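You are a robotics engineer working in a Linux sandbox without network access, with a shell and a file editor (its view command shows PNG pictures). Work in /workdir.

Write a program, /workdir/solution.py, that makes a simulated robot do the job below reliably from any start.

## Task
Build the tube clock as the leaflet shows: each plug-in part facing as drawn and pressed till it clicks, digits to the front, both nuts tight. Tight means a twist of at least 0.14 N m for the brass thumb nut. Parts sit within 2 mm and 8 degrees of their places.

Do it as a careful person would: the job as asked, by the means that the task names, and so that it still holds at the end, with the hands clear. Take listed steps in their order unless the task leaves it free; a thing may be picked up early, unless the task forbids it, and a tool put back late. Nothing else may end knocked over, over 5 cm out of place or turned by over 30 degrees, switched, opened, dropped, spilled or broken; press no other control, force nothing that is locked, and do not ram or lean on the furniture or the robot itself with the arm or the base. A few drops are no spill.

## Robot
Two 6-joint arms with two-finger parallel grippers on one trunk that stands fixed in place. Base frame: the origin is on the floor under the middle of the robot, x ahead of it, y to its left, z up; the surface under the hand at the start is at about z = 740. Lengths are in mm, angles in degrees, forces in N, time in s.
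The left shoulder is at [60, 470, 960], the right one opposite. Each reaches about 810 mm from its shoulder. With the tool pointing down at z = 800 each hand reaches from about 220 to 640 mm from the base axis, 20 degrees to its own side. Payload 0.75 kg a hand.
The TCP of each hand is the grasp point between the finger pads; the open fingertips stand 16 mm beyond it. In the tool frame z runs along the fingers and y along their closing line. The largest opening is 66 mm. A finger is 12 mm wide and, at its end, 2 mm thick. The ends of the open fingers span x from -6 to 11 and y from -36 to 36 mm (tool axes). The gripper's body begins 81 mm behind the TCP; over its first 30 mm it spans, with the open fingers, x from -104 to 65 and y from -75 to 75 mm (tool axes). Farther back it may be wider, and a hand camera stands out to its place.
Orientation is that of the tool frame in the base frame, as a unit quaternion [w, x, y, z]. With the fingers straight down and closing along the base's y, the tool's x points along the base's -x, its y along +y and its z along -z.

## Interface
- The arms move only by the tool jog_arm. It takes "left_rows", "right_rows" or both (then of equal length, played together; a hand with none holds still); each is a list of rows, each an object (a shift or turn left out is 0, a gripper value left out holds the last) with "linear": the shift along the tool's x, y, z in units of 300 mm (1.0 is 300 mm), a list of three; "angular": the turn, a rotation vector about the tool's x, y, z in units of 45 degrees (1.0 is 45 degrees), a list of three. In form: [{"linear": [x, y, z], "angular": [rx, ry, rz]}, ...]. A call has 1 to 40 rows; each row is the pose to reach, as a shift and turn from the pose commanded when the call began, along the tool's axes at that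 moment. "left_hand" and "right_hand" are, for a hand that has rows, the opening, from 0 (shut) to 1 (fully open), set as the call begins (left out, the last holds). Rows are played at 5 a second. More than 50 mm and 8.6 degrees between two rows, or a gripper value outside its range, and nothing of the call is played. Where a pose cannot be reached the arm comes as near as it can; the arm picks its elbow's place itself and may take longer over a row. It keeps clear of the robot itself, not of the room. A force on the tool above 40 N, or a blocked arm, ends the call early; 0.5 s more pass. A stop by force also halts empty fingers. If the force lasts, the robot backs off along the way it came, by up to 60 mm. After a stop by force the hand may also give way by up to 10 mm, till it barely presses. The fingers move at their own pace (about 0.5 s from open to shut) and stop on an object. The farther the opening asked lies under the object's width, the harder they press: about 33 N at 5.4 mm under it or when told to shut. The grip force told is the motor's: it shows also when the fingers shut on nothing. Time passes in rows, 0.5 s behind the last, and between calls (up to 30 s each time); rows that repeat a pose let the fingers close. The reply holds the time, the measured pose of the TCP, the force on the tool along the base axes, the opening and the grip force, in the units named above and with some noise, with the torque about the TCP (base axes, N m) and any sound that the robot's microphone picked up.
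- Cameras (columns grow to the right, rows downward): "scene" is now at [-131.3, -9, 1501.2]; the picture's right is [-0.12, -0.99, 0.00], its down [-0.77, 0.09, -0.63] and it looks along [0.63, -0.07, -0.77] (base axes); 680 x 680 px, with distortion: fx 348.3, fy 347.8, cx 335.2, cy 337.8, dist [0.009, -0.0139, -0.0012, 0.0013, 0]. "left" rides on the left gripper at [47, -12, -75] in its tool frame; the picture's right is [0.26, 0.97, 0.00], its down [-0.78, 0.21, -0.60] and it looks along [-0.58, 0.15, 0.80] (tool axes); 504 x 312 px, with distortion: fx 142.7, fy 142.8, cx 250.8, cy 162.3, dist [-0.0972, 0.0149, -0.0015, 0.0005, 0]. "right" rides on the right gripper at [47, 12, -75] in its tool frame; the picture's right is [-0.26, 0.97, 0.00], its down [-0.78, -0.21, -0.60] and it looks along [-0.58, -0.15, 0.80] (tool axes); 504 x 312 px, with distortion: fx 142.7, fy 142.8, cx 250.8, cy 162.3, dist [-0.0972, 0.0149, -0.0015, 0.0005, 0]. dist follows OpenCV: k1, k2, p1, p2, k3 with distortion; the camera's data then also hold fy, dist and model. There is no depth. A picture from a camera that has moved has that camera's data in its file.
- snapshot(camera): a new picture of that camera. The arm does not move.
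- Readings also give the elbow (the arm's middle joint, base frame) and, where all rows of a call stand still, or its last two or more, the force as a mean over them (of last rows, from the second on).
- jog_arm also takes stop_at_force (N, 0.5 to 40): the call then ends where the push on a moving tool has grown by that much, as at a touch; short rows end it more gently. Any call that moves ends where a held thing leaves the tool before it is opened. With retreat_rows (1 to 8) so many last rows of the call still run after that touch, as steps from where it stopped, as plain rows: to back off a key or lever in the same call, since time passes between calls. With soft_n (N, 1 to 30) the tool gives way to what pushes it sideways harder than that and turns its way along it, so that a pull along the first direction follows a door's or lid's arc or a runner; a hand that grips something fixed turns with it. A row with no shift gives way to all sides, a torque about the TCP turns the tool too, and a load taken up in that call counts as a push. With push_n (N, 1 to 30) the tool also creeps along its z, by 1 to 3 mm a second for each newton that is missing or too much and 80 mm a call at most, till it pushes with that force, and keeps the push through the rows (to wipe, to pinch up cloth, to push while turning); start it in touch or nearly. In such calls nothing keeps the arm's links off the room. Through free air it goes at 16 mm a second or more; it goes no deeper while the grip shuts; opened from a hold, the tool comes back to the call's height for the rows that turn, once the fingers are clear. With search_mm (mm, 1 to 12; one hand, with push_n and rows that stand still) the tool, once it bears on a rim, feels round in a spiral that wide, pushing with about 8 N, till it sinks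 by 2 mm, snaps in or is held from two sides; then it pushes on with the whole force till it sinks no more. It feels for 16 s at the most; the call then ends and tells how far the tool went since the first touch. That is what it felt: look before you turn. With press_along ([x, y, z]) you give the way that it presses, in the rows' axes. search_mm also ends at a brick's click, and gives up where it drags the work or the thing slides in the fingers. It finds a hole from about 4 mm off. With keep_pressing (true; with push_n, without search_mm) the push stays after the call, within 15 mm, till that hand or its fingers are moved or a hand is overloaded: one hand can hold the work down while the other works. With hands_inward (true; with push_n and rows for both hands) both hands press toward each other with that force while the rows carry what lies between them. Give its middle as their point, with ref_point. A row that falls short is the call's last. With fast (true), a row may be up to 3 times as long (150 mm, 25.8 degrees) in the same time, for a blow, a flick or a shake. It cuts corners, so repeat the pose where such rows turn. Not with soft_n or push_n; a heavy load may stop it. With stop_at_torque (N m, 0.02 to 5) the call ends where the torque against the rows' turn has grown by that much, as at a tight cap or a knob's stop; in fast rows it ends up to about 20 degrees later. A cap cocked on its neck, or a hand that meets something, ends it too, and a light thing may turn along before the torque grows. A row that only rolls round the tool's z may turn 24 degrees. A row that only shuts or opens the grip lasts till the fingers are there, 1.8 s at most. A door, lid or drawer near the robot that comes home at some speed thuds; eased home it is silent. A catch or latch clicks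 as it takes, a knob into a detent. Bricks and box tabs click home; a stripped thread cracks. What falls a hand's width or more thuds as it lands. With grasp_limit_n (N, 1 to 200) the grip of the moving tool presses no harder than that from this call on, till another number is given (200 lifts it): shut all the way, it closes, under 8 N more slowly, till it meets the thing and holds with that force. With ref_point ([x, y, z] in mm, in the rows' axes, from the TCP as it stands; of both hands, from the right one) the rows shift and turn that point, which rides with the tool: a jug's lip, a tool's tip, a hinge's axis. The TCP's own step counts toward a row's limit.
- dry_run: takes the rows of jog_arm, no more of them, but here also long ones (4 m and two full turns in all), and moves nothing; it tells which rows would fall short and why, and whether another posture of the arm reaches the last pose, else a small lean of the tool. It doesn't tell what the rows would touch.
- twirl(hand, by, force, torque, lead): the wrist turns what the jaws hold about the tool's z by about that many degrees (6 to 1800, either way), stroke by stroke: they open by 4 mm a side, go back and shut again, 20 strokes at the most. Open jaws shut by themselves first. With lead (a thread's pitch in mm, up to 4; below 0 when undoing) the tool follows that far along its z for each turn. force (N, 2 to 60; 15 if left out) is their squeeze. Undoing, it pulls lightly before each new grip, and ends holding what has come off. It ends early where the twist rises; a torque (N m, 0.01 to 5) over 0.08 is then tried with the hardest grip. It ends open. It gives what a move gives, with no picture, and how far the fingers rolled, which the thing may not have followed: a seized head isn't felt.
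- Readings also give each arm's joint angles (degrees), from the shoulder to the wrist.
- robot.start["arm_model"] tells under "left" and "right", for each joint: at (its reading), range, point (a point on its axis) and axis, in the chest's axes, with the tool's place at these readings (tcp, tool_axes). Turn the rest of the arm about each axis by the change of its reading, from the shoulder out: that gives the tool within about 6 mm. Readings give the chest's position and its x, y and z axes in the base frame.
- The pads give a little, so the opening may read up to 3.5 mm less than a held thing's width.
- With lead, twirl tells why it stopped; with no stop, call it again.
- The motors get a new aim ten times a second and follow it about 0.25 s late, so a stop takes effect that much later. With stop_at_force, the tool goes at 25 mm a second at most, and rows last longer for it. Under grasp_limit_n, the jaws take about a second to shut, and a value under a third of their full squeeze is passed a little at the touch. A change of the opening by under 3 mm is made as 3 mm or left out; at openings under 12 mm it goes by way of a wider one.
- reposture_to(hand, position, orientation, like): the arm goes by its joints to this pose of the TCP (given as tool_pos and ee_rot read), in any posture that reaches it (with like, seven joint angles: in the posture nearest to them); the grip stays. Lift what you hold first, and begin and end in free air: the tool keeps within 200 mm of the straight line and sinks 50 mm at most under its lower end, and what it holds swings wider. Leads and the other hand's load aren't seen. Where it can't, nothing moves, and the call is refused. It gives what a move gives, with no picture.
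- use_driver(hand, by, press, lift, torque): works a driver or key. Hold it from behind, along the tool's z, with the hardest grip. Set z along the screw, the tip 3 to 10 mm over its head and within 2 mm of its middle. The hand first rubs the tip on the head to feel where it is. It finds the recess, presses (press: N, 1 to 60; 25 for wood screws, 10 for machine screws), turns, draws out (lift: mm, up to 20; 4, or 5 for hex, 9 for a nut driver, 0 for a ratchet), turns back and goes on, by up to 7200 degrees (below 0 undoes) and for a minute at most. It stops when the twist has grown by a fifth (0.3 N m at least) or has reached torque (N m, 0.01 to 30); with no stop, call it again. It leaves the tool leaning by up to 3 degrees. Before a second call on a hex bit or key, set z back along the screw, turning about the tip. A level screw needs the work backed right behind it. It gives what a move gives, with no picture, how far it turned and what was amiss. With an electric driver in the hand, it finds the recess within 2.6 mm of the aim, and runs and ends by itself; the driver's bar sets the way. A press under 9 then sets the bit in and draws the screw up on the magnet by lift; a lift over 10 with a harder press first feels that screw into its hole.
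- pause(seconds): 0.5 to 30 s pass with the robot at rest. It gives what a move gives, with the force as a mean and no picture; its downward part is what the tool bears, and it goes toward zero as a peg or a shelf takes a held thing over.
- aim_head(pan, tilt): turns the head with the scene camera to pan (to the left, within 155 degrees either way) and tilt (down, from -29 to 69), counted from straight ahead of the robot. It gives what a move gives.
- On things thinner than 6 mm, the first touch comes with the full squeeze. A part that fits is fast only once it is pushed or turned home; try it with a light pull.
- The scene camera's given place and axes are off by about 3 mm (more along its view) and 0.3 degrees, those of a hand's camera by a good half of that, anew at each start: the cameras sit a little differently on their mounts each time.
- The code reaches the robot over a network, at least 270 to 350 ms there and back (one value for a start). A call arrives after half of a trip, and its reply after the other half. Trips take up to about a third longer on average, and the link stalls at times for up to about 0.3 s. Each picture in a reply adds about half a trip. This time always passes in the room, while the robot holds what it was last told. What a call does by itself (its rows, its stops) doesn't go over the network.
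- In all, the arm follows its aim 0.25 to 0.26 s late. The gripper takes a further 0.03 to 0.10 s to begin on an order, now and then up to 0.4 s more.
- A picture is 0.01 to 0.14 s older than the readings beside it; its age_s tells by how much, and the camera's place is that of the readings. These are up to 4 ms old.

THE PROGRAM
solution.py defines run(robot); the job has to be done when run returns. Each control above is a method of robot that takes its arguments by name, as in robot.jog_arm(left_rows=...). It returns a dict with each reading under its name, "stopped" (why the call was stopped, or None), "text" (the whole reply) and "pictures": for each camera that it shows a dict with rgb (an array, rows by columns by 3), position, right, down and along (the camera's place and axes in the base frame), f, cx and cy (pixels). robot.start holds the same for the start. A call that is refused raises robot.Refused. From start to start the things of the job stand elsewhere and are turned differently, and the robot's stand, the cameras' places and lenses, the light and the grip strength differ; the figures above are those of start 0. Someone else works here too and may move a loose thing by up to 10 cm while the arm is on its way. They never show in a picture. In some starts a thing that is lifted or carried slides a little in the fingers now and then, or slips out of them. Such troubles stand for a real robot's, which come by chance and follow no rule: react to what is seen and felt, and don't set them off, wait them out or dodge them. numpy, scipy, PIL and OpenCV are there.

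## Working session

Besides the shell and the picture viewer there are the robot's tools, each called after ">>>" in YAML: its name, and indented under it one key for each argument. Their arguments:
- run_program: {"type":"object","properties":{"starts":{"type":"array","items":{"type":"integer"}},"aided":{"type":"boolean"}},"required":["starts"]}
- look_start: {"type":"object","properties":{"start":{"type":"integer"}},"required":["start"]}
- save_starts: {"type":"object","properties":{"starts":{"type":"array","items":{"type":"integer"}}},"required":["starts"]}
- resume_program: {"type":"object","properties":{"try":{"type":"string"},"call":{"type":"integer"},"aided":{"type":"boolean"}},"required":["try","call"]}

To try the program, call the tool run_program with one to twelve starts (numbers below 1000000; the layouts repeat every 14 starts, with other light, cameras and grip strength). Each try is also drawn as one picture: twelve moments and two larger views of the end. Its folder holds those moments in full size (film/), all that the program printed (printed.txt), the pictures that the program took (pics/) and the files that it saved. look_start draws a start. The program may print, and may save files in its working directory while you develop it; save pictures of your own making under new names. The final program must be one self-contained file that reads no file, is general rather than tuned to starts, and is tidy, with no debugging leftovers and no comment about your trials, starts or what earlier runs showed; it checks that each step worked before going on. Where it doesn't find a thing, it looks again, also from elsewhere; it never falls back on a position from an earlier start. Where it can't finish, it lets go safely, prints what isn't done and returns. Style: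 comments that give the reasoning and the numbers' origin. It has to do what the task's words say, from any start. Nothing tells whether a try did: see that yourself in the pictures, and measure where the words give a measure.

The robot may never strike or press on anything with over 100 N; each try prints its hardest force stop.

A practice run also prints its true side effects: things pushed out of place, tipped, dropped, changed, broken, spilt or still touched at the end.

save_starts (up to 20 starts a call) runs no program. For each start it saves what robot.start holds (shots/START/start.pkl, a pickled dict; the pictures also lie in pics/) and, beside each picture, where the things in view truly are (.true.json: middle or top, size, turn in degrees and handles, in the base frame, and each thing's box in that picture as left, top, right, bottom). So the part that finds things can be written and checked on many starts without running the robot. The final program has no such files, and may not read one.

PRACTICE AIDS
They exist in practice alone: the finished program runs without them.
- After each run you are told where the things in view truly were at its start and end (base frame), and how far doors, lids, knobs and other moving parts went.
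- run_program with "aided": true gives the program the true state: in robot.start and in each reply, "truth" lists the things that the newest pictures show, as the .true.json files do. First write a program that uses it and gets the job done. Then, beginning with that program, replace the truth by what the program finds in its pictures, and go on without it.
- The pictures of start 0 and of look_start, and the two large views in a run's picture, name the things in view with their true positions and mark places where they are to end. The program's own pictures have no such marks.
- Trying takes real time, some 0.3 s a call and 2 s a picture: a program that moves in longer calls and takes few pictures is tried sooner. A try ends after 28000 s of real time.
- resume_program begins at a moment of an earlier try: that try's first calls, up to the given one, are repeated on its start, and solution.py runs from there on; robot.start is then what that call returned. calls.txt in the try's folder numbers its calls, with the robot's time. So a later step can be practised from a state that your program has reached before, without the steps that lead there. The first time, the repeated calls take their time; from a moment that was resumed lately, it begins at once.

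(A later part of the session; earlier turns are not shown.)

```bash
cd /workdir; cat src/80_looking.py
```

```text
# ----------------------------------------------------------------------------
# Looking about: with the head, and closely with the hands.
# ----------------------------------------------------------------------------

# Views for calibration as (distance, spin, lean, toward); between them they work every joint.
VIEWS = [(230, 0, 0, 0), (190, 60, 0, 0), (180, 100, 25, 100), (170, 0, 30, 0), (180, -100, 25, -100),
         (170, -40, 25, 70), (170, 40, 25, -70)]
# Six patches that cover the bench; from 300 mm a hand's camera shows one whole, and sharper than the head's does.
PATCHES, PATCH_SPAN = [np.array([x, y, TABLE]) for x in (380, 650) for y in (-425, -135, 155)], np.array([145, 155])


class Looking:
    def __init__(self, robot):
        self.link = Link(robot)
        self.arms = [Arm(self.link, side) for side in ("left", "right")]
        self.bench = Bench(self.link)
        self.anchors, self.head = [], tuple(robot.start["head pan, tilt"])

    def other(self, arm):
        return self.arms[arm is self.arms[0]]

    def nearest(self, frame):
        return min(self.arms, key=lambda arm: apart(frame, pose(arm.shoulder)))

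    def ready(self):
        return [arm for arm in self.arms if len(arm.views) >= 4]

    def go(self, arm, target):
        """Moves a hand and its load through free air."""
        if self.other(arm).held is None:
            self.park(self.other(arm))
        self.fly(arm, target)

    def fly(self, arm, target):
        thing = arm.held
        load = None if thing is None else carry(arm.hold, thing.cloud())
        reply = travel(arm, target, self.bench.boxes(thing), load)
        self.check_hold(arm)
        if reply["stopped"]:
            raise Trouble(f"the {arm.side} arm was stopped: {reply['stopped']}")

    def check_hold(self, arm):
        """No part is under 5 mm wide, and the pads give by 3.5 mm at most."""
        if arm.held is not None and (arm.opening < 1.2 or arm.emptied):
            name, arm.held = arm.held.kind.part, None
            self.bench.lost[name] = arm.tool[:3, 3]
            raise Trouble(f"the {name} is no longer in the hand")

    def park(self, arm):
        """Puts a hand beside the bench, out of the other's way and out of the head camera's view."""
        if not arm.parked:
            self.fly(arm, pose((300, np.sign(arm.shoulder[1]) * 430, 960), pointing(0)))
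            arm.parked = True

    def head_pictures(self):
        """Pictures of the bench with the hands out of the way; for a second and third the head turns aside."""
        for arm in self.arms:
            self.park(arm)
        yield self.bench.picture()
        for aside in (-15, 15):
            self.link.call("aim_head", pan=self.head[0] + aside, tilt=self.head[1] - 5)
            shot = self.bench.picture()
            self.link.call("aim_head", pan=self.head[0], tilt=self.head[1])
            yield shot

    def hand_pictures(self):
        """Pictures of the bench patch by patch, each with its patch; they also show what is hidden from the head."""
        for patch in PATCHES:
            arm = self.nearest(pose(patch))
            tool = view_pose(arm, patch, 300)
            if tool is not None:
                arm.grip(WIDEST)
                self.go(arm, tool)
                yield arm.look(), patch

    def survey(self):
        bench = self.bench
        for shot in self.head_pictures():
            if bench.find_base(shot):
                return bench.survey(shot)
        if not any(bench.find_base(shot) for shot, _ in self.hand_pictures()):
            raise Trouble("the base is not in sight")
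        bench.survey(next(self.head_pictures()))

    def hunt(self, name):
        """Looks for a kind of part that the last survey lacks, first with the head and then with the hands."""
        bench = self.bench

        def shows(shot, middle, span):
            if bench.rack is None:
                bench.find_rack(shot)
            if name == "plate":
                bench.find_plate(bench.bare(shot))
            else:
                bench.find_small(bench.bare(shot), middle, span)
            return bool(bench.of_kind(name))

        if not (any(shows(shot, SMALL_BENCH, SMALL_SPAN) for shot in self.head_pictures())
                or any(shows(shot, patch, PATCH_SPAN) for shot, patch in self.hand_pictures())):
            # The part may be among the specks that were passed over, or else at a place that was given up.
            if bench.fixtures is None:
                bench.failures.clear()
            bench.fixtures = None
            raise Trouble(f"no {name} is in sight")

    def look_at(self, arm, point, room, distance, *slant):
        """A picture of a point from that far, or from as much farther as leaves the hand that room; None beyond reach."""
        for farther in range(0, 121, 20):
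            tool = view_pose(arm, point, distance + farther, *slant)
            cloud = None if tool is None else carry(tool, hand_points(WIDEST))
            if tool is not None and room_around(cloud, self.bench.boxes()) > room and room_ahead(cloud) > 0:
                self.go(arm, tool)
                return arm.look()
        return None

    def learn_arm(self, arm, views):
        """Looks at the base from several sides, to learn how far the arm's readings are off."""
        bench = self.bench
        arm.grip(WIDEST)
        for view in views:
            # Before calibration the hand may be 20 mm from where it is read.
            shot = self.look_at(arm, carry(bench.base, 15 * Z), 35, *view)
            if shot is None:
                continue
            match = fit(shot, BASE, slide(shot, BASE, bench.base, 30, 1.5)[1], (10, 10, 10, 5, 5, 5), (3, 1.5, 0.7, 0), rounds=5)
            if match.score < 0.75:
                continue
            if not arm.views:
                find_blur(shot, BASE, match.frame)
            arm.views.append((arm.joints.copy(), inv(shot.camera) @ match.frame, match.sure, len(self.anchors) - 1))
            arm.mount = find_mount(arm.lens, arm.brightest, arm.told_mount)
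            places = calibrate(self.arms, self.anchors)
            bench.base = level(*places[-1, :2], TABLE, places[-1, 2])

    def learn_arms(self, *lessons):
        """Calibrates on the base where the head camera has just seen it, and then that camera on the arms."""
        bench, seen = self.bench, self.bench.base
        self.anchors.append((*seen[:2, 3], yaw_of(seen)))
        for arm, views in lessons:
            self.learn_arm(arm, views)
        bench.mend(bench.base[:3, 3] - seen[:3, 3])
        if any(arm not in self.ready() for arm, _ in lessons):
            raise Trouble("too few good views of the base")

    def past_hands(self, arm, shot):
        """A hand's picture without its load and without the other hand, where that holds on near by."""
        other = self.other(arm)
        if arm.held is not None:
            shot = shot.without(shot.cover(arm.held.kind.solids, arm.tool @ arm.hold))
        if other.held is not None:
            shot = shot.without(grow(finger_mask(shot.lens, inv(other.tool) @ shot.camera, other.opening), 2))
        return shot

    def see_base(self, arm, shot):
        """Measures the base in a hand's picture."""
        bench, model, shot = self.bench, self.bench.clock(), self.past_hands(arm, shot)
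        glass = [GLASS.moved(*thing.frame[:3, 3]) for thing in bench.mounted if thing.kind.name == "tube"]
        if glass:
            shot = shot.without(shot.cover(glass, bench.base, 1))
        known = upright(bench.base, TABLE)
        match = fit(shot, model, bench.base, (4, 4, 1.5, 0.5, 0.5, 3), (3, 1.2, 0), known)
        if match.score < 0.62:
            found = max((slide(shot, model, known @ level(0, 0, 0, yaw), 40, 1.5) for yaw in (0, 7, -7)), key=first_of)[1]
            match = max(match, fit(shot, model, found, (10, 10, 1.5, 0.5, 0.5, 8), (3, 1.5, 0.7, 0)), key=score_of)
        # Glare on the plate spoils the score, so a fit that stays where the base was needs less.
        if match.score < (0.35 if apart(match.frame, known) < 3 else 0.5) or match.shown < 0.03:
            bench.stale = True
            raise Trouble("the base is not where it was")
        bench.move_base(match.frame)

    def see_rack(self, arm, shot):
        """Measures the rack in a hand's picture; its tubes go with it."""
        bench, model, shot = self.bench, self.bench.stock(), self.past_hands(arm, shot)
        match = fit(shot, model, slide(shot, model, bench.rack, 10, 1.5)[1], (6, 6, 2, 0.4, 0.4, 3), (2, 1, 0))
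        if match.score < 0.5:
            bench.stale = True
            raise Trouble("the rack is not where it was")
        bench.move_rack(upright(match.frame, match.frame[2, 3]))

    def see_loose(self, arm, thing, span):
        """Measures a thing that lies within span of where it was last seen."""
        kind, shot, frame = thing.kind, arm.look(), thing.frame
        if kind.name == "base" or thing.perched:
            self.see_base(arm, shot)
        if kind.name == "base":
            thing.frame = upright(self.bench.base, TABLE)
            return
        spin = 0.01 if kind.round or kind.name == "tube" else 8
        if thing.perched:
            match = fit(shot, kind.visible, frame, (3, 3, 1.5, 4, 4, spin), (2, 1, 0))
            good, frame = match.score > 0.55 and match.shown > 0.3, match.frame
        elif kind.name == "tube":
            match = fit(self.only_tube(shot, thing), TUBE, frame, (4, 4, *ON_TABLE, spin), (2, 1, 0))
            good, frame = match.score > 0.6 and match.shown > 0.3, upright(match.frame, frame[2, 3])
        elif kind.large:
            match = max((fit(shot, kind.solids, start, (4, 4, 2, 0.3, 0.3, spin), (2, 1, 0))
                         for start in (frame, slide(shot, kind.sketch, frame, span, 1.5)[1])), key=score_of)
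            good, frame = match.score > 0.65 and match.shown > 0.3, upright(match.frame, match.frame[2, 3])
        else:
            turns = [0] if kind.fallen or kind.round else kind.turns if span > 10 else range(0, 360, 90)
            score, frame = recognise(shot, kind, frame, span, turns)
            good = score > kind.merit - 0.1
        if not good:
            self.bench.put_by(thing)
            raise Trouble(f"the {kind.name} is not where it was")
        thing.frame, thing.seen, thing.doubted = frame, True, False

    def examine(self, thing):
        """Finds out from two sides how a part lies that may have fallen."""
        arm, kinds = self.nearest(thing.frame), LIES[thing.kind.part]
        arm.grip(WIDEST)
        shots = [self.look_at(arm, thing.frame[:3, 3], 15, 140, *slant) for slant in ((0, 10, 0), (60, 20, 70), (-60, 20, -70))]
        shots, offers = [shot for shot in shots if shot is not None], []
        for kind in kinds:
            for first in shots[:2]:
                frame = recognise(first, kind, thing.frame, 15 + kind.size[-2], kind.turns, False)[1]
                offers.append((np.median([recognise(shot, kind, frame, 6, [0])[0] for shot in shots]), kind, frame))
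        offers = [(score, kind, frame) for score, kind, frame in offers if score > kind.merit]
        if not offers:
            self.bench.put_by(thing)
            raise Trouble(f"no {thing.kind.part} lies there")
        _, thing.kind, thing.frame = max(offers, key=first_of)
        thing.seen, thing.doubted = True, False
        if thing.kind.fallen and thing.kind.round:
            # It can be rolled any way, and an arm rolls best about its own length.
            thing.frame = level(*thing.frame[:3, 3], arm.outward(thing.frame[:3, 3]))

    def only_tube(self, shot, tube):
        """Hides the other tubes from a picture, as far as they do not stand behind this one."""
        own = shot.cover([Solid((0, 0, 7), 11, 55, "glass")], tube.frame, 0)
        for thing in self.bench.of_kind("tube"):
            if thing is not tube:
                cover = shot.cover([GLASS], thing.frame, 1)
                nearer = apart(thing.frame, shot.camera) < apart(tube.frame, shot.camera)
                shot = shot.without(cover if nearer else cover & ~own)
        return shot

    def face_tube(self, tube):
        """Measures which way a tube faces, from its stripe and its digit, till three views agree."""
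        arm, yaws = self.nearest(tube.frame), []
        arm.grip(WIDEST)
        # The first view is from the robot's side; the others are from the tube's front, which tells most.
        for aside in (0, 18, -18, 0, 30, -30):
            shot = self.tube_view(arm, tube.frame, yaw_of(tube.frame) + 90 + aside if yaws else aside, 30)
            if shot is None:
                continue
            if tube.racked:
                self.see_rack(arm, shot)
            else:
                tube.frame = fit(shot, LOOSE_TUBE[:1] + TUBE_SKETCH, tube.frame, (4, 4, *ON_TABLE, 0.01), (3, 1.5, 0)).frame
            shot = self.only_tube(shot, tube)
            rough = max((fit(shot, TUBE, tube.frame @ level(0, 0, 0, yaw), (1, 1, *ON_TABLE, 8), (0.5,), rounds=2, judged=0.5)
                         for yaw in (range(-45, 46, 15) if len(yaws) > 1 else range(0, 360, 15))), key=score_of)
            match = max((fit(shot, TUBE, rough.frame @ level(0, 0, 0, yaw), (1, 1, *ON_TABLE, 15), (1, 0, 0))
                         for yaw in (0, -8, 8)), key=score_of)
            if match.score < 0.5:
                continue
            tube.frame = upright(match.frame, tube.frame[2, 3])
            yaws.append(yaw_of(match.frame))
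            offsets = wrap(np.array(yaws) - yaws[-1])
            near = offsets[np.abs(offsets) < 4]
            if len(near) >= 3 or (len(near) == 2 and len(yaws) >= 4):
                tube.frame = tube.frame @ level(0, 0, 0, near.mean())
                return
        self.bench.put_by(tube)
        raise Trouble("no clear view of a tube")

    def see_facing(self, tube):
        """Measures how far a mounted tube is turned from the front, by the stripe that shows under the plate."""
        bench, angles = self.bench, []
        arm = self.nearest(bench.base @ tube.frame)
        arm.grip(WIDEST)
        for aside in (0, 10, -10, 0, 20, -20):
            shot = self.tube_view(arm, bench.base @ tube.frame, yaw_of(bench.base) + 90 + aside, 35)
            if shot is None:
                continue
            self.see_base(arm, shot)
            angle = stripe_angle(shot, bench.base @ tube.frame)
            angles += [] if angle is None else [angle]
            # One view is good to 3 degrees, which settles it for a tube that looks right.
            if len(angles) == 3 or (len(angles) == 1 and abs(angles[0]) < 3):
                return float(np.median(angles))
        raise Trouble("no clear view of a tube's stripe")

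    def tube_view(self, arm, frame, heading, lean):
        """A picture of a tube along that heading, or nearly, from as near as the other tubes allow; None beyond reach."""
        for turned in (0, -15, 15, -30, 30, -50, 50):
            axes = pointing(heading + turned, lean)
            for distance in range(130, 200, 8):
                sight = np.array([-0.3, -np.sign(arm.mount[1, 3]) * 0.08, 0.95]) * distance
                tool = pose(carry(frame, 25 * Z) - axes @ (sight + arm.mount[:3, 3]), axes)
                if arm.leeway(tool) > 2 and room_around(carry(tool, hand_points(WIDEST)), self.bench.boxes()) > 10:
                    self.go(arm, tool)
                    return arm.look()
        return None

    def see_gripped(self, arm):
        """Measures a thing that the pads have closed on, while it still stands and its height is known."""
        shot, kind = arm.look(), arm.held.kind
        doubt = (1.5, 1.5, 0.2, 0.3, 0.3, 0.01 if kind.round or kind.name == "tube" else 2)
        match = fit(shot, kind.visible, arm.tool @ arm.hold, doubt, (2, 1, 0))
        if match.score > 0.6:
            arm.hold = inv(arm.tool) @ match.frame
        arm.glimpse, arm.pushed = shot.image, False

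    def see_held(self, arm, shot):
        """Measures how the held thing sits in the fingers.

        The pads fix it across them.  By its weight it slides down or swings; after a push it may be anywhere along them.
        """
        kind, pivot = arm.held.kind, pose(arm.grasp.pivot)
        solids = [solid.moved(*-arm.grasp.pivot) for solid in kind.visible]
        shot = Shot(shot.image, shot.lens, arm.mount, shot.hidden)
        # The busy board behind a small part can mislead a fit, so there is none while the part shows as before.
        inside = ~grow(shot.hidden | ~shot.cover(kind.visible, arm.hold, 0), 1 if kind.name == "tube" else 2)
        if not kind.large and same_place(arm.glimpse, shot.image, inside):
            return 1.0
        doubt = (1.5, 1.5, 2, 2, 5, 1.5) if kind.large else (1.5 if arm.pushed else 0.4, 0.3, 2, 0.5, 3, 0.5)
        match = fit(shot, solids, arm.hold @ pivot, doubt, (2, 1, 0))
        if match.score < 0.55:
            starts = [nudged(arm.hold @ pivot, (0, 0, sunk, 0, swing, 0)) for sunk in (0, 4) for swing in (-16, -8, 0, 8, 16)]
            slid = max((fit(shot, solids, start, (1.5, 0.3, 2, 0.5, 5, 0.5), (2, 1, 0)) for start in starts), key=score_of)
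            match = slid if slid.score > match.score + 0.12 else match
        if match.score > 0.55:
            arm.hold, arm.glimpse = match.frame @ inv(pivot), shot.image
        return match.score

    def see_both(self, arm, holder):
        """Measures the held thing and the base or the rack in one picture, so that the arm's errors cancel."""
        self.check_hold(arm)
        shot = arm.look()
        # A hole hides a tube's foot, and the rest of it would pass for a tube that has swung.
        if not (arm.pushed and arm.held.kind.name == "tube"):
            self.see_held(arm, shot)
        (self.see_base if holder == "base" else self.see_rack)(arm, shot)

    def see_mounted(self, arm, thing):
        """Measures a part on the base.  Gives the fit's score and the part's pose there."""
        shot, kind = arm.look(), thing.kind
        self.see_base(arm, shot)
        shot = Shot(shot.image, shot.lens, inv(self.bench.base) @ shot.camera, shot.hidden)
        match = fit(shot, kind.solids, thing.frame, (2, 2, 2, 1, 1, 0.01 if kind.round else 4), (1.5, 0.7, 0))
        return match.score, match.frame
```

```bash
cd /workdir; cat src/82_handling.py
```

```text
# ----------------------------------------------------------------------------
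# Handling: taking, letting down into openings, and letting go.
# ----------------------------------------------------------------------------

# Where a part is aimed in one try after another, in units of its play: twice at the middle, then round it.
PECKS = 1.4 * np.array([(0, 0), (0, 0), (1, 0), (-1, 0), (0, 1), (0, -1), (0, 0), (2, 0), (-2, 0), (1, 1), (-1, -1),
                        (1, -1), (-1, 1), (0, 0)])


class Mouth:
    """An opening or a stud of the base or the rack, as the pose there of a part whose foot just meets it."""

    def __init__(self, bench, holder, seat, height, play):
        self.bench, self.holder, self.play = bench, holder, play
        self.place, self.aside = pose((*seat[:2, 3], height), seat), (0, 0)

    @property
    def frame(self):
        return getattr(self.bench, self.holder) @ shifted(self.place, (*self.aside, 0))

    def tool(self, arm, above):
        return shifted(self.frame, above * Z) @ inv(arm.hold)

    def feet(self, arm, tool):
        return carry(inv(self.frame) @ tool @ arm.hold, arm.held.kind.feet) - arm.held.kind.feet

    def depth(self, arm):
        """How far the held part is in; the plate counts by the hole that is held up most."""
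        return -self.feet(arm, arm.tool)[:, 2].max()


class Handling(Looking):
    def take(self, thing, goals, rough=False):
        """Takes a thing with a grip that serves for one of the goals.  Gives the arm and that goal, or None."""
        for _ in range(4):
            choice = plan(self.ready(), thing, goals, self.bench.boxes(thing), rough, thing.fumbles + self.bench.misses(thing))
            if choice is None:
                return None
            arm, grip, goal = choice
            if self.approach(arm, thing, grip):
                try:
                    self.close_on(arm, thing, grip)
                except Trouble:
                    self.bench.fumble(thing)
                    raise
                arm.move(raised(arm, arm.tool, 15), pace=5, free=False)
                arm.move(raised(arm, arm.tool, 15), pace=8)
                self.check_hold(arm)
                return arm, goal
        raise Trouble(f"no steady view of the {thing.kind.name}")

    def approach(self, arm, thing, grip):
        """Brings the open fingers over a thing, looking twice.  Tells whether the grip still serves."""
        planned = thing.frame
        # The last look is taken with the fingertips just above the thing.
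        close = pose(Z * (6 + thing.kind.size[-1] - carry(grip.tool, TIP)[2]) / grip.tool[2, 2])
        arm.grip(grip.opening)
        self.go(arm, thing.frame @ grip.tool @ pose(-50 * Z))
        for span in (30, 8):
            self.see_loose(arm, thing, span)
            tool = thing.frame @ grip.tool
            if (abs(gap(thing.frame, planned)[5]) > 12 or arm.leeway(tool) < 0
                    or room_cost(tool, grip.opening, self.bench.boxes(thing), 0) == np.inf):
                return False
            arm.settle(tool @ close, 1.2, 1 if span > 8 else 2)
        return True

    def feel_table(self, arm, thing, grip):
        """Lets the open fingertips down on the table beside a part.

        Far from the base the arm's height is some 3 mm off, and the pictures' error lies along their line of sight.
        """
        tool, sight = thing.frame @ grip.tool, thing.frame[:3, 3] - (arm.tool @ arm.mount)[:3, 3]
        below = shifted(tool, Z * (thing.frame[2, 3] - 6 - carry(tool, PAD)[:, 2].min()))
        arm.move(tool, below, pace=4, free=False)
        felt = carry(arm.tool, PAD)[:, 2].min() - thing.frame[2, 3]
        if felt > 6:
            raise Trouble(f"a finger has come down on something beside the {thing.kind.name}")
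        thing.frame = shifted(thing.frame, sight * np.clip(felt, -5, 4) / sight[2])

    def descend(self, arm, tool):
        """Lets the open fingers down round a thing.  The joints are so soft that a finger that lands on it does no harm."""
        arm.move(tool, pace=4, free=False)
        if arm.tool[2, 3] > tool[2, 3] + 5:
            raise Trouble("a finger has come down on something")

    def close_on(self, arm, thing, grip):
        name = thing.kind.name
        if not (thing.kind.large or name == "tube" or thing.perched):
            self.feel_table(arm, thing, grip)
        tool = thing.frame @ grip.tool
        self.descend(arm, tool)
        # Closing shakes the joints loose and the hand may sink, which matters where the pads have only 4 mm to hold.
        for attempt in range(4):
            if attempt:
                arm.grip(grip.opening)
            arm.settle(tool, 0.9, 3, height=1.5)
            before = arm.tool
            arm.grip(0)
            if max(abs(frame[2, 3] - tool[2, 3]) for frame in (before, arm.tool)) < (2.5 if name in DEEP_GRIPS else 1.2):
                break
        # The pads give by 3.5 mm at most.
        if not -4.5 < arm.opening - grip.width < 2:
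            self.let_go(arm, max(grip.opening - arm.opening, 3))
            raise Trouble(f"the {name} is not square between the fingers")
        arm.held, arm.grasp, arm.emptied, arm.hold = thing, grip, False, inv(arm.tool) @ thing.frame
        # The pads have drawn the thing to their middle.
        arm.hold[1, 3] = inv(grip.tool)[1, 3]
        if thing in self.bench.loose:
            self.bench.loose.remove(thing)
        thing.racked = False
        self.see_gripped(arm)

    def let_go(self, arm, gape=8):
        arm.ease()
        arm.grip(min(arm.opening + gape, WIDEST))
        arm.held = None
        arm.move(arm.tool @ pose(-14 * Z), pace=4, free=False)
        arm.move(arm.tool @ pose(-36 * Z), pace=12)

    def hover(self, arm, mouth):
        """Brings the held part just over a mouth."""
        self.go(arm, mouth.tool(arm, 25))
        for above in (8, 3.5):
            self.see_both(arm, mouth.holder)
            arm.move(mouth.tool(arm, above), pace=6)

    def lift_off(self, arm, mouth):
        if mouth.depth(arm) > -1.2:
            arm.ease()
            arm.move(shifted(arm.tool, Z * (mouth.depth(arm) + 3.5)), pace=3, free=False)

    def pecks(self, arm, mouth):
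        """Shifts a mouth's aim from try to try, with a new picture before every other one."""
        for count, aside in enumerate(PECKS):
            if count and count % 2 == 0:
                self.lift_off(arm, mouth)
                self.see_both(arm, mouth.holder)
            mouth.aside = aside * mouth.play
            yield count
        raise Trouble(f"the {arm.held.kind.name} does not go into its place")

    def land(self, arm, mouth, depth):
        """Lets the held part down by that depth below a mouth.  Gives how far it got.

        The joints stick and slip by a millimetre, so the hand tries poses in the air till one of them is right.
        """
        self.lift_off(arm, mouth)
        for tries in range(14):
            above = -mouth.depth(arm)
            miss = np.linalg.norm(mouth.feet(arm, arm.tool_at(arm.dipped(arm.joints, above)))[:, :2], axis=1).max()
            if miss < mouth.play * (1 + 0.08 * tries) and 1.2 < above < 6:
                break
            goal = arm.joints_for(mouth.tool(arm, 0))
            arm.follow([arm.dipped(goal, -above if 2 < above < 5 else -3.5)], free=above > 1.2)
        self.check_hold(arm)
        arm.dip(depth - mouth.depth(arm))
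        arm.pushed = True
        return mouth.depth(arm)

    def lower(self, arm, mouth, depth):
        """Takes the held part on down by steps, as long as it follows.  A step that is blocked pushes with 7 N."""
        while mouth.depth(arm) < depth - 1.5:
            goal = min(mouth.depth(arm) + 7, depth + 1)
            arm.move(mouth.tool(arm, -goal), pace=3, free=False)
            self.check_hold(arm)
            if goal > depth or mouth.depth(arm) < goal - 4:
                break

    def insert(self, arm, mouth, depth):
        """Takes the held part into a hole or over a stud, and on to that depth."""
        self.hover(arm, mouth)
        for _ in self.pecks(arm, mouth):
            if self.land(arm, mouth, 4) > 1.5:
                self.lower(arm, mouth, min(depth, 6.5))
                # A part that stands on the edge may have slid up in the fingers instead.
                self.see_both(arm, mouth.holder)
                if mouth.depth(arm) > min(0.5 * depth, 3.2):
                    return self.lower(arm, mouth, depth)

    def set_down(self, arm, goal):
        """Lowers the held thing on to a level place, 3 mm farther than it should go, or a tube into the rack."""
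        bench, thing = self.bench, arm.held
        racked = thing.kind.name == "tube" and apart(goal, bench.rack) < 60
        if racked:
            mouth = Mouth(bench, "rack", inv(bench.rack) @ goal, RACK_TOP, 0.5)
            self.insert(arm, mouth, RACK_TOP - RACK_FLOOR)
            goal = shifted(mouth.frame, Z * (RACK_FLOOR - RACK_TOP))
        else:
            self.go(arm, shifted(goal @ inv(arm.hold), 18 * Z))
            arm.settle(shifted(goal @ inv(arm.hold), 14 * Z), 1.0, 2)
            self.check_hold(arm)
            arm.move(shifted(goal @ inv(arm.hold), -3 * Z), pace=3, free=False)
        middle = arm.tool @ arm.hold @ pose(Z * thing.kind.size[-1] / 2)
        thing.frame, thing.racked = upright(middle, TABLE if thing.kind.fallen else goal[2, 3]), racked
        if tilt_of(goal) > 30:
            thing.kind = KINDS[thing.kind.part]
        if thing.kind.name == "base":
            bench.base = thing.frame
        else:
            bench.loose.append(thing)
        self.let_go(arm, 14)

    def spare_places(self, thing, avoid, hand_over=False):
        """Goals for a part: on the open table with room round them, or the rack's free holes.

        They are near the part and within easy reach of an arm; to hand it over, they are as near as can be to both.
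        """
        bench = self.bench
        if thing.kind.name == "tube":
            holes = [bench.rack @ level(x, y, RACK_FLOOR) for x, y in HOLES]
            return [(0.02 * apart(hole, pose(self.nearest(hole).shoulder)), hole @ level(0, 0, 0, yaw)) for hole in holes
                    for yaw in ALL_ROUND if all(apart(hole, other.frame) > 15 for other in bench.loose if other is not thing)]
        boxes = bench.boxes(thing) + [(avoid, (130, 55, 20))] + [(pose(place), (12, 10)) for place in bench.clutter]
        places = []
        for place in (np.array([x, y, TABLE]) for x in range(290, 521, 25) for y in range(-375, 276, 25)):
            reaches = [norm((place - arm.shoulder)[:2]) for arm in self.ready()]
            if room_around(place[None] + 5 * Z, boxes) > 38 and (hand_over or min(reaches) < 540):
                places.append((0.05 * max(reaches) if hand_over else 0.01 * norm(place - thing.frame[:3, 3]), place))
        goals = [(cost, level(*place, yaw)) for cost, place in sorted(places, key=first_of)[:12] for yaw in ALL_ROUND[::2]]
        if thing.kind.fallen:
            # It has to be rolled on from there.
            tool = rolling_grip(thing.kind, 45).tool
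            goals = [(cost + min(30, *(reach_cost(arm, goal @ tool) + room_cost(goal @ tool, 40, boxes) for arm in self.ready())), goal)
                     for cost, goal in goals]
        return goals

    def shift(self, thing, avoid, hand_over=False):
        """Takes a part to a free place where it is easy to get at."""
        taken = self.take(thing, self.spare_places(thing, avoid, hand_over), rough=True)
        if taken is None:
            self.bench.fumble(thing)
            raise Trouble(f"the {thing.kind.name} is out of reach")
        self.set_down(*taken)

    def stand_up(self, thing):
        """Gets a part that may have fallen back on its foot, by quarter turns.

        Low over the table the hand leans through 85 degrees at the most, and the part tips on by itself.
        """
        for _ in range(7):
            self.examine(thing)
            if not thing.kind.fallen:
                return
            angles = [90] if thing.kind.part == "tube" else [85, 80, 75, 70]
            taken = self.take(thing, [(cost + 90 - angle, goal @ rolled(thing.kind, angle))
                                      for cost, goal in self.spare_places(thing, self.bench.base) for angle in angles])
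            if taken is None:
                self.shift(thing, self.bench.base)
            else:
                self.set_down(*taken)
        raise Trouble(f"the {thing.kind.part} does not stand up")

    def put_back(self, arm):
        """Sets the held thing down on a free place, or else where it came from."""
        bench, thing = self.bench, arm.held
        if bench.stale and thing.kind.name != "base":
            shot = next(self.head_pictures())
            bench.find_base(shot)
            bench.find_rack(shot)
        goals, boxes = [] if thing.kind.large else self.spare_places(thing, bench.base), bench.boxes(thing)
        goals = [(cost + reach_cost(arm, goal @ inv(arm.hold), 20), goal) for cost, goal in goals + [(20, thing.frame)]]
        goals = [(cost + room_cost(goal @ inv(arm.hold), arm.opening + 14, boxes, 0), goal)
                 for cost, goal in sorted(goals, key=first_of)[:30] if cost < np.inf]
        self.set_down(arm, min(goals + [(1e3, thing.frame)], key=first_of)[1])

    def clear_hands(self):
        """Gets both hands empty and up from the work."""
        for arm in self.arms:
            if arm.held in self.bench.mounted:
                self.let_go(arm, 14)
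            elif not arm.parked:
                arm.ease()
                arm.move(raised(arm, arm.tool, 40), pace=6, free=False)
            self.check_hold(arm)
            if arm.held is not None:
                self.put_back(arm)
```

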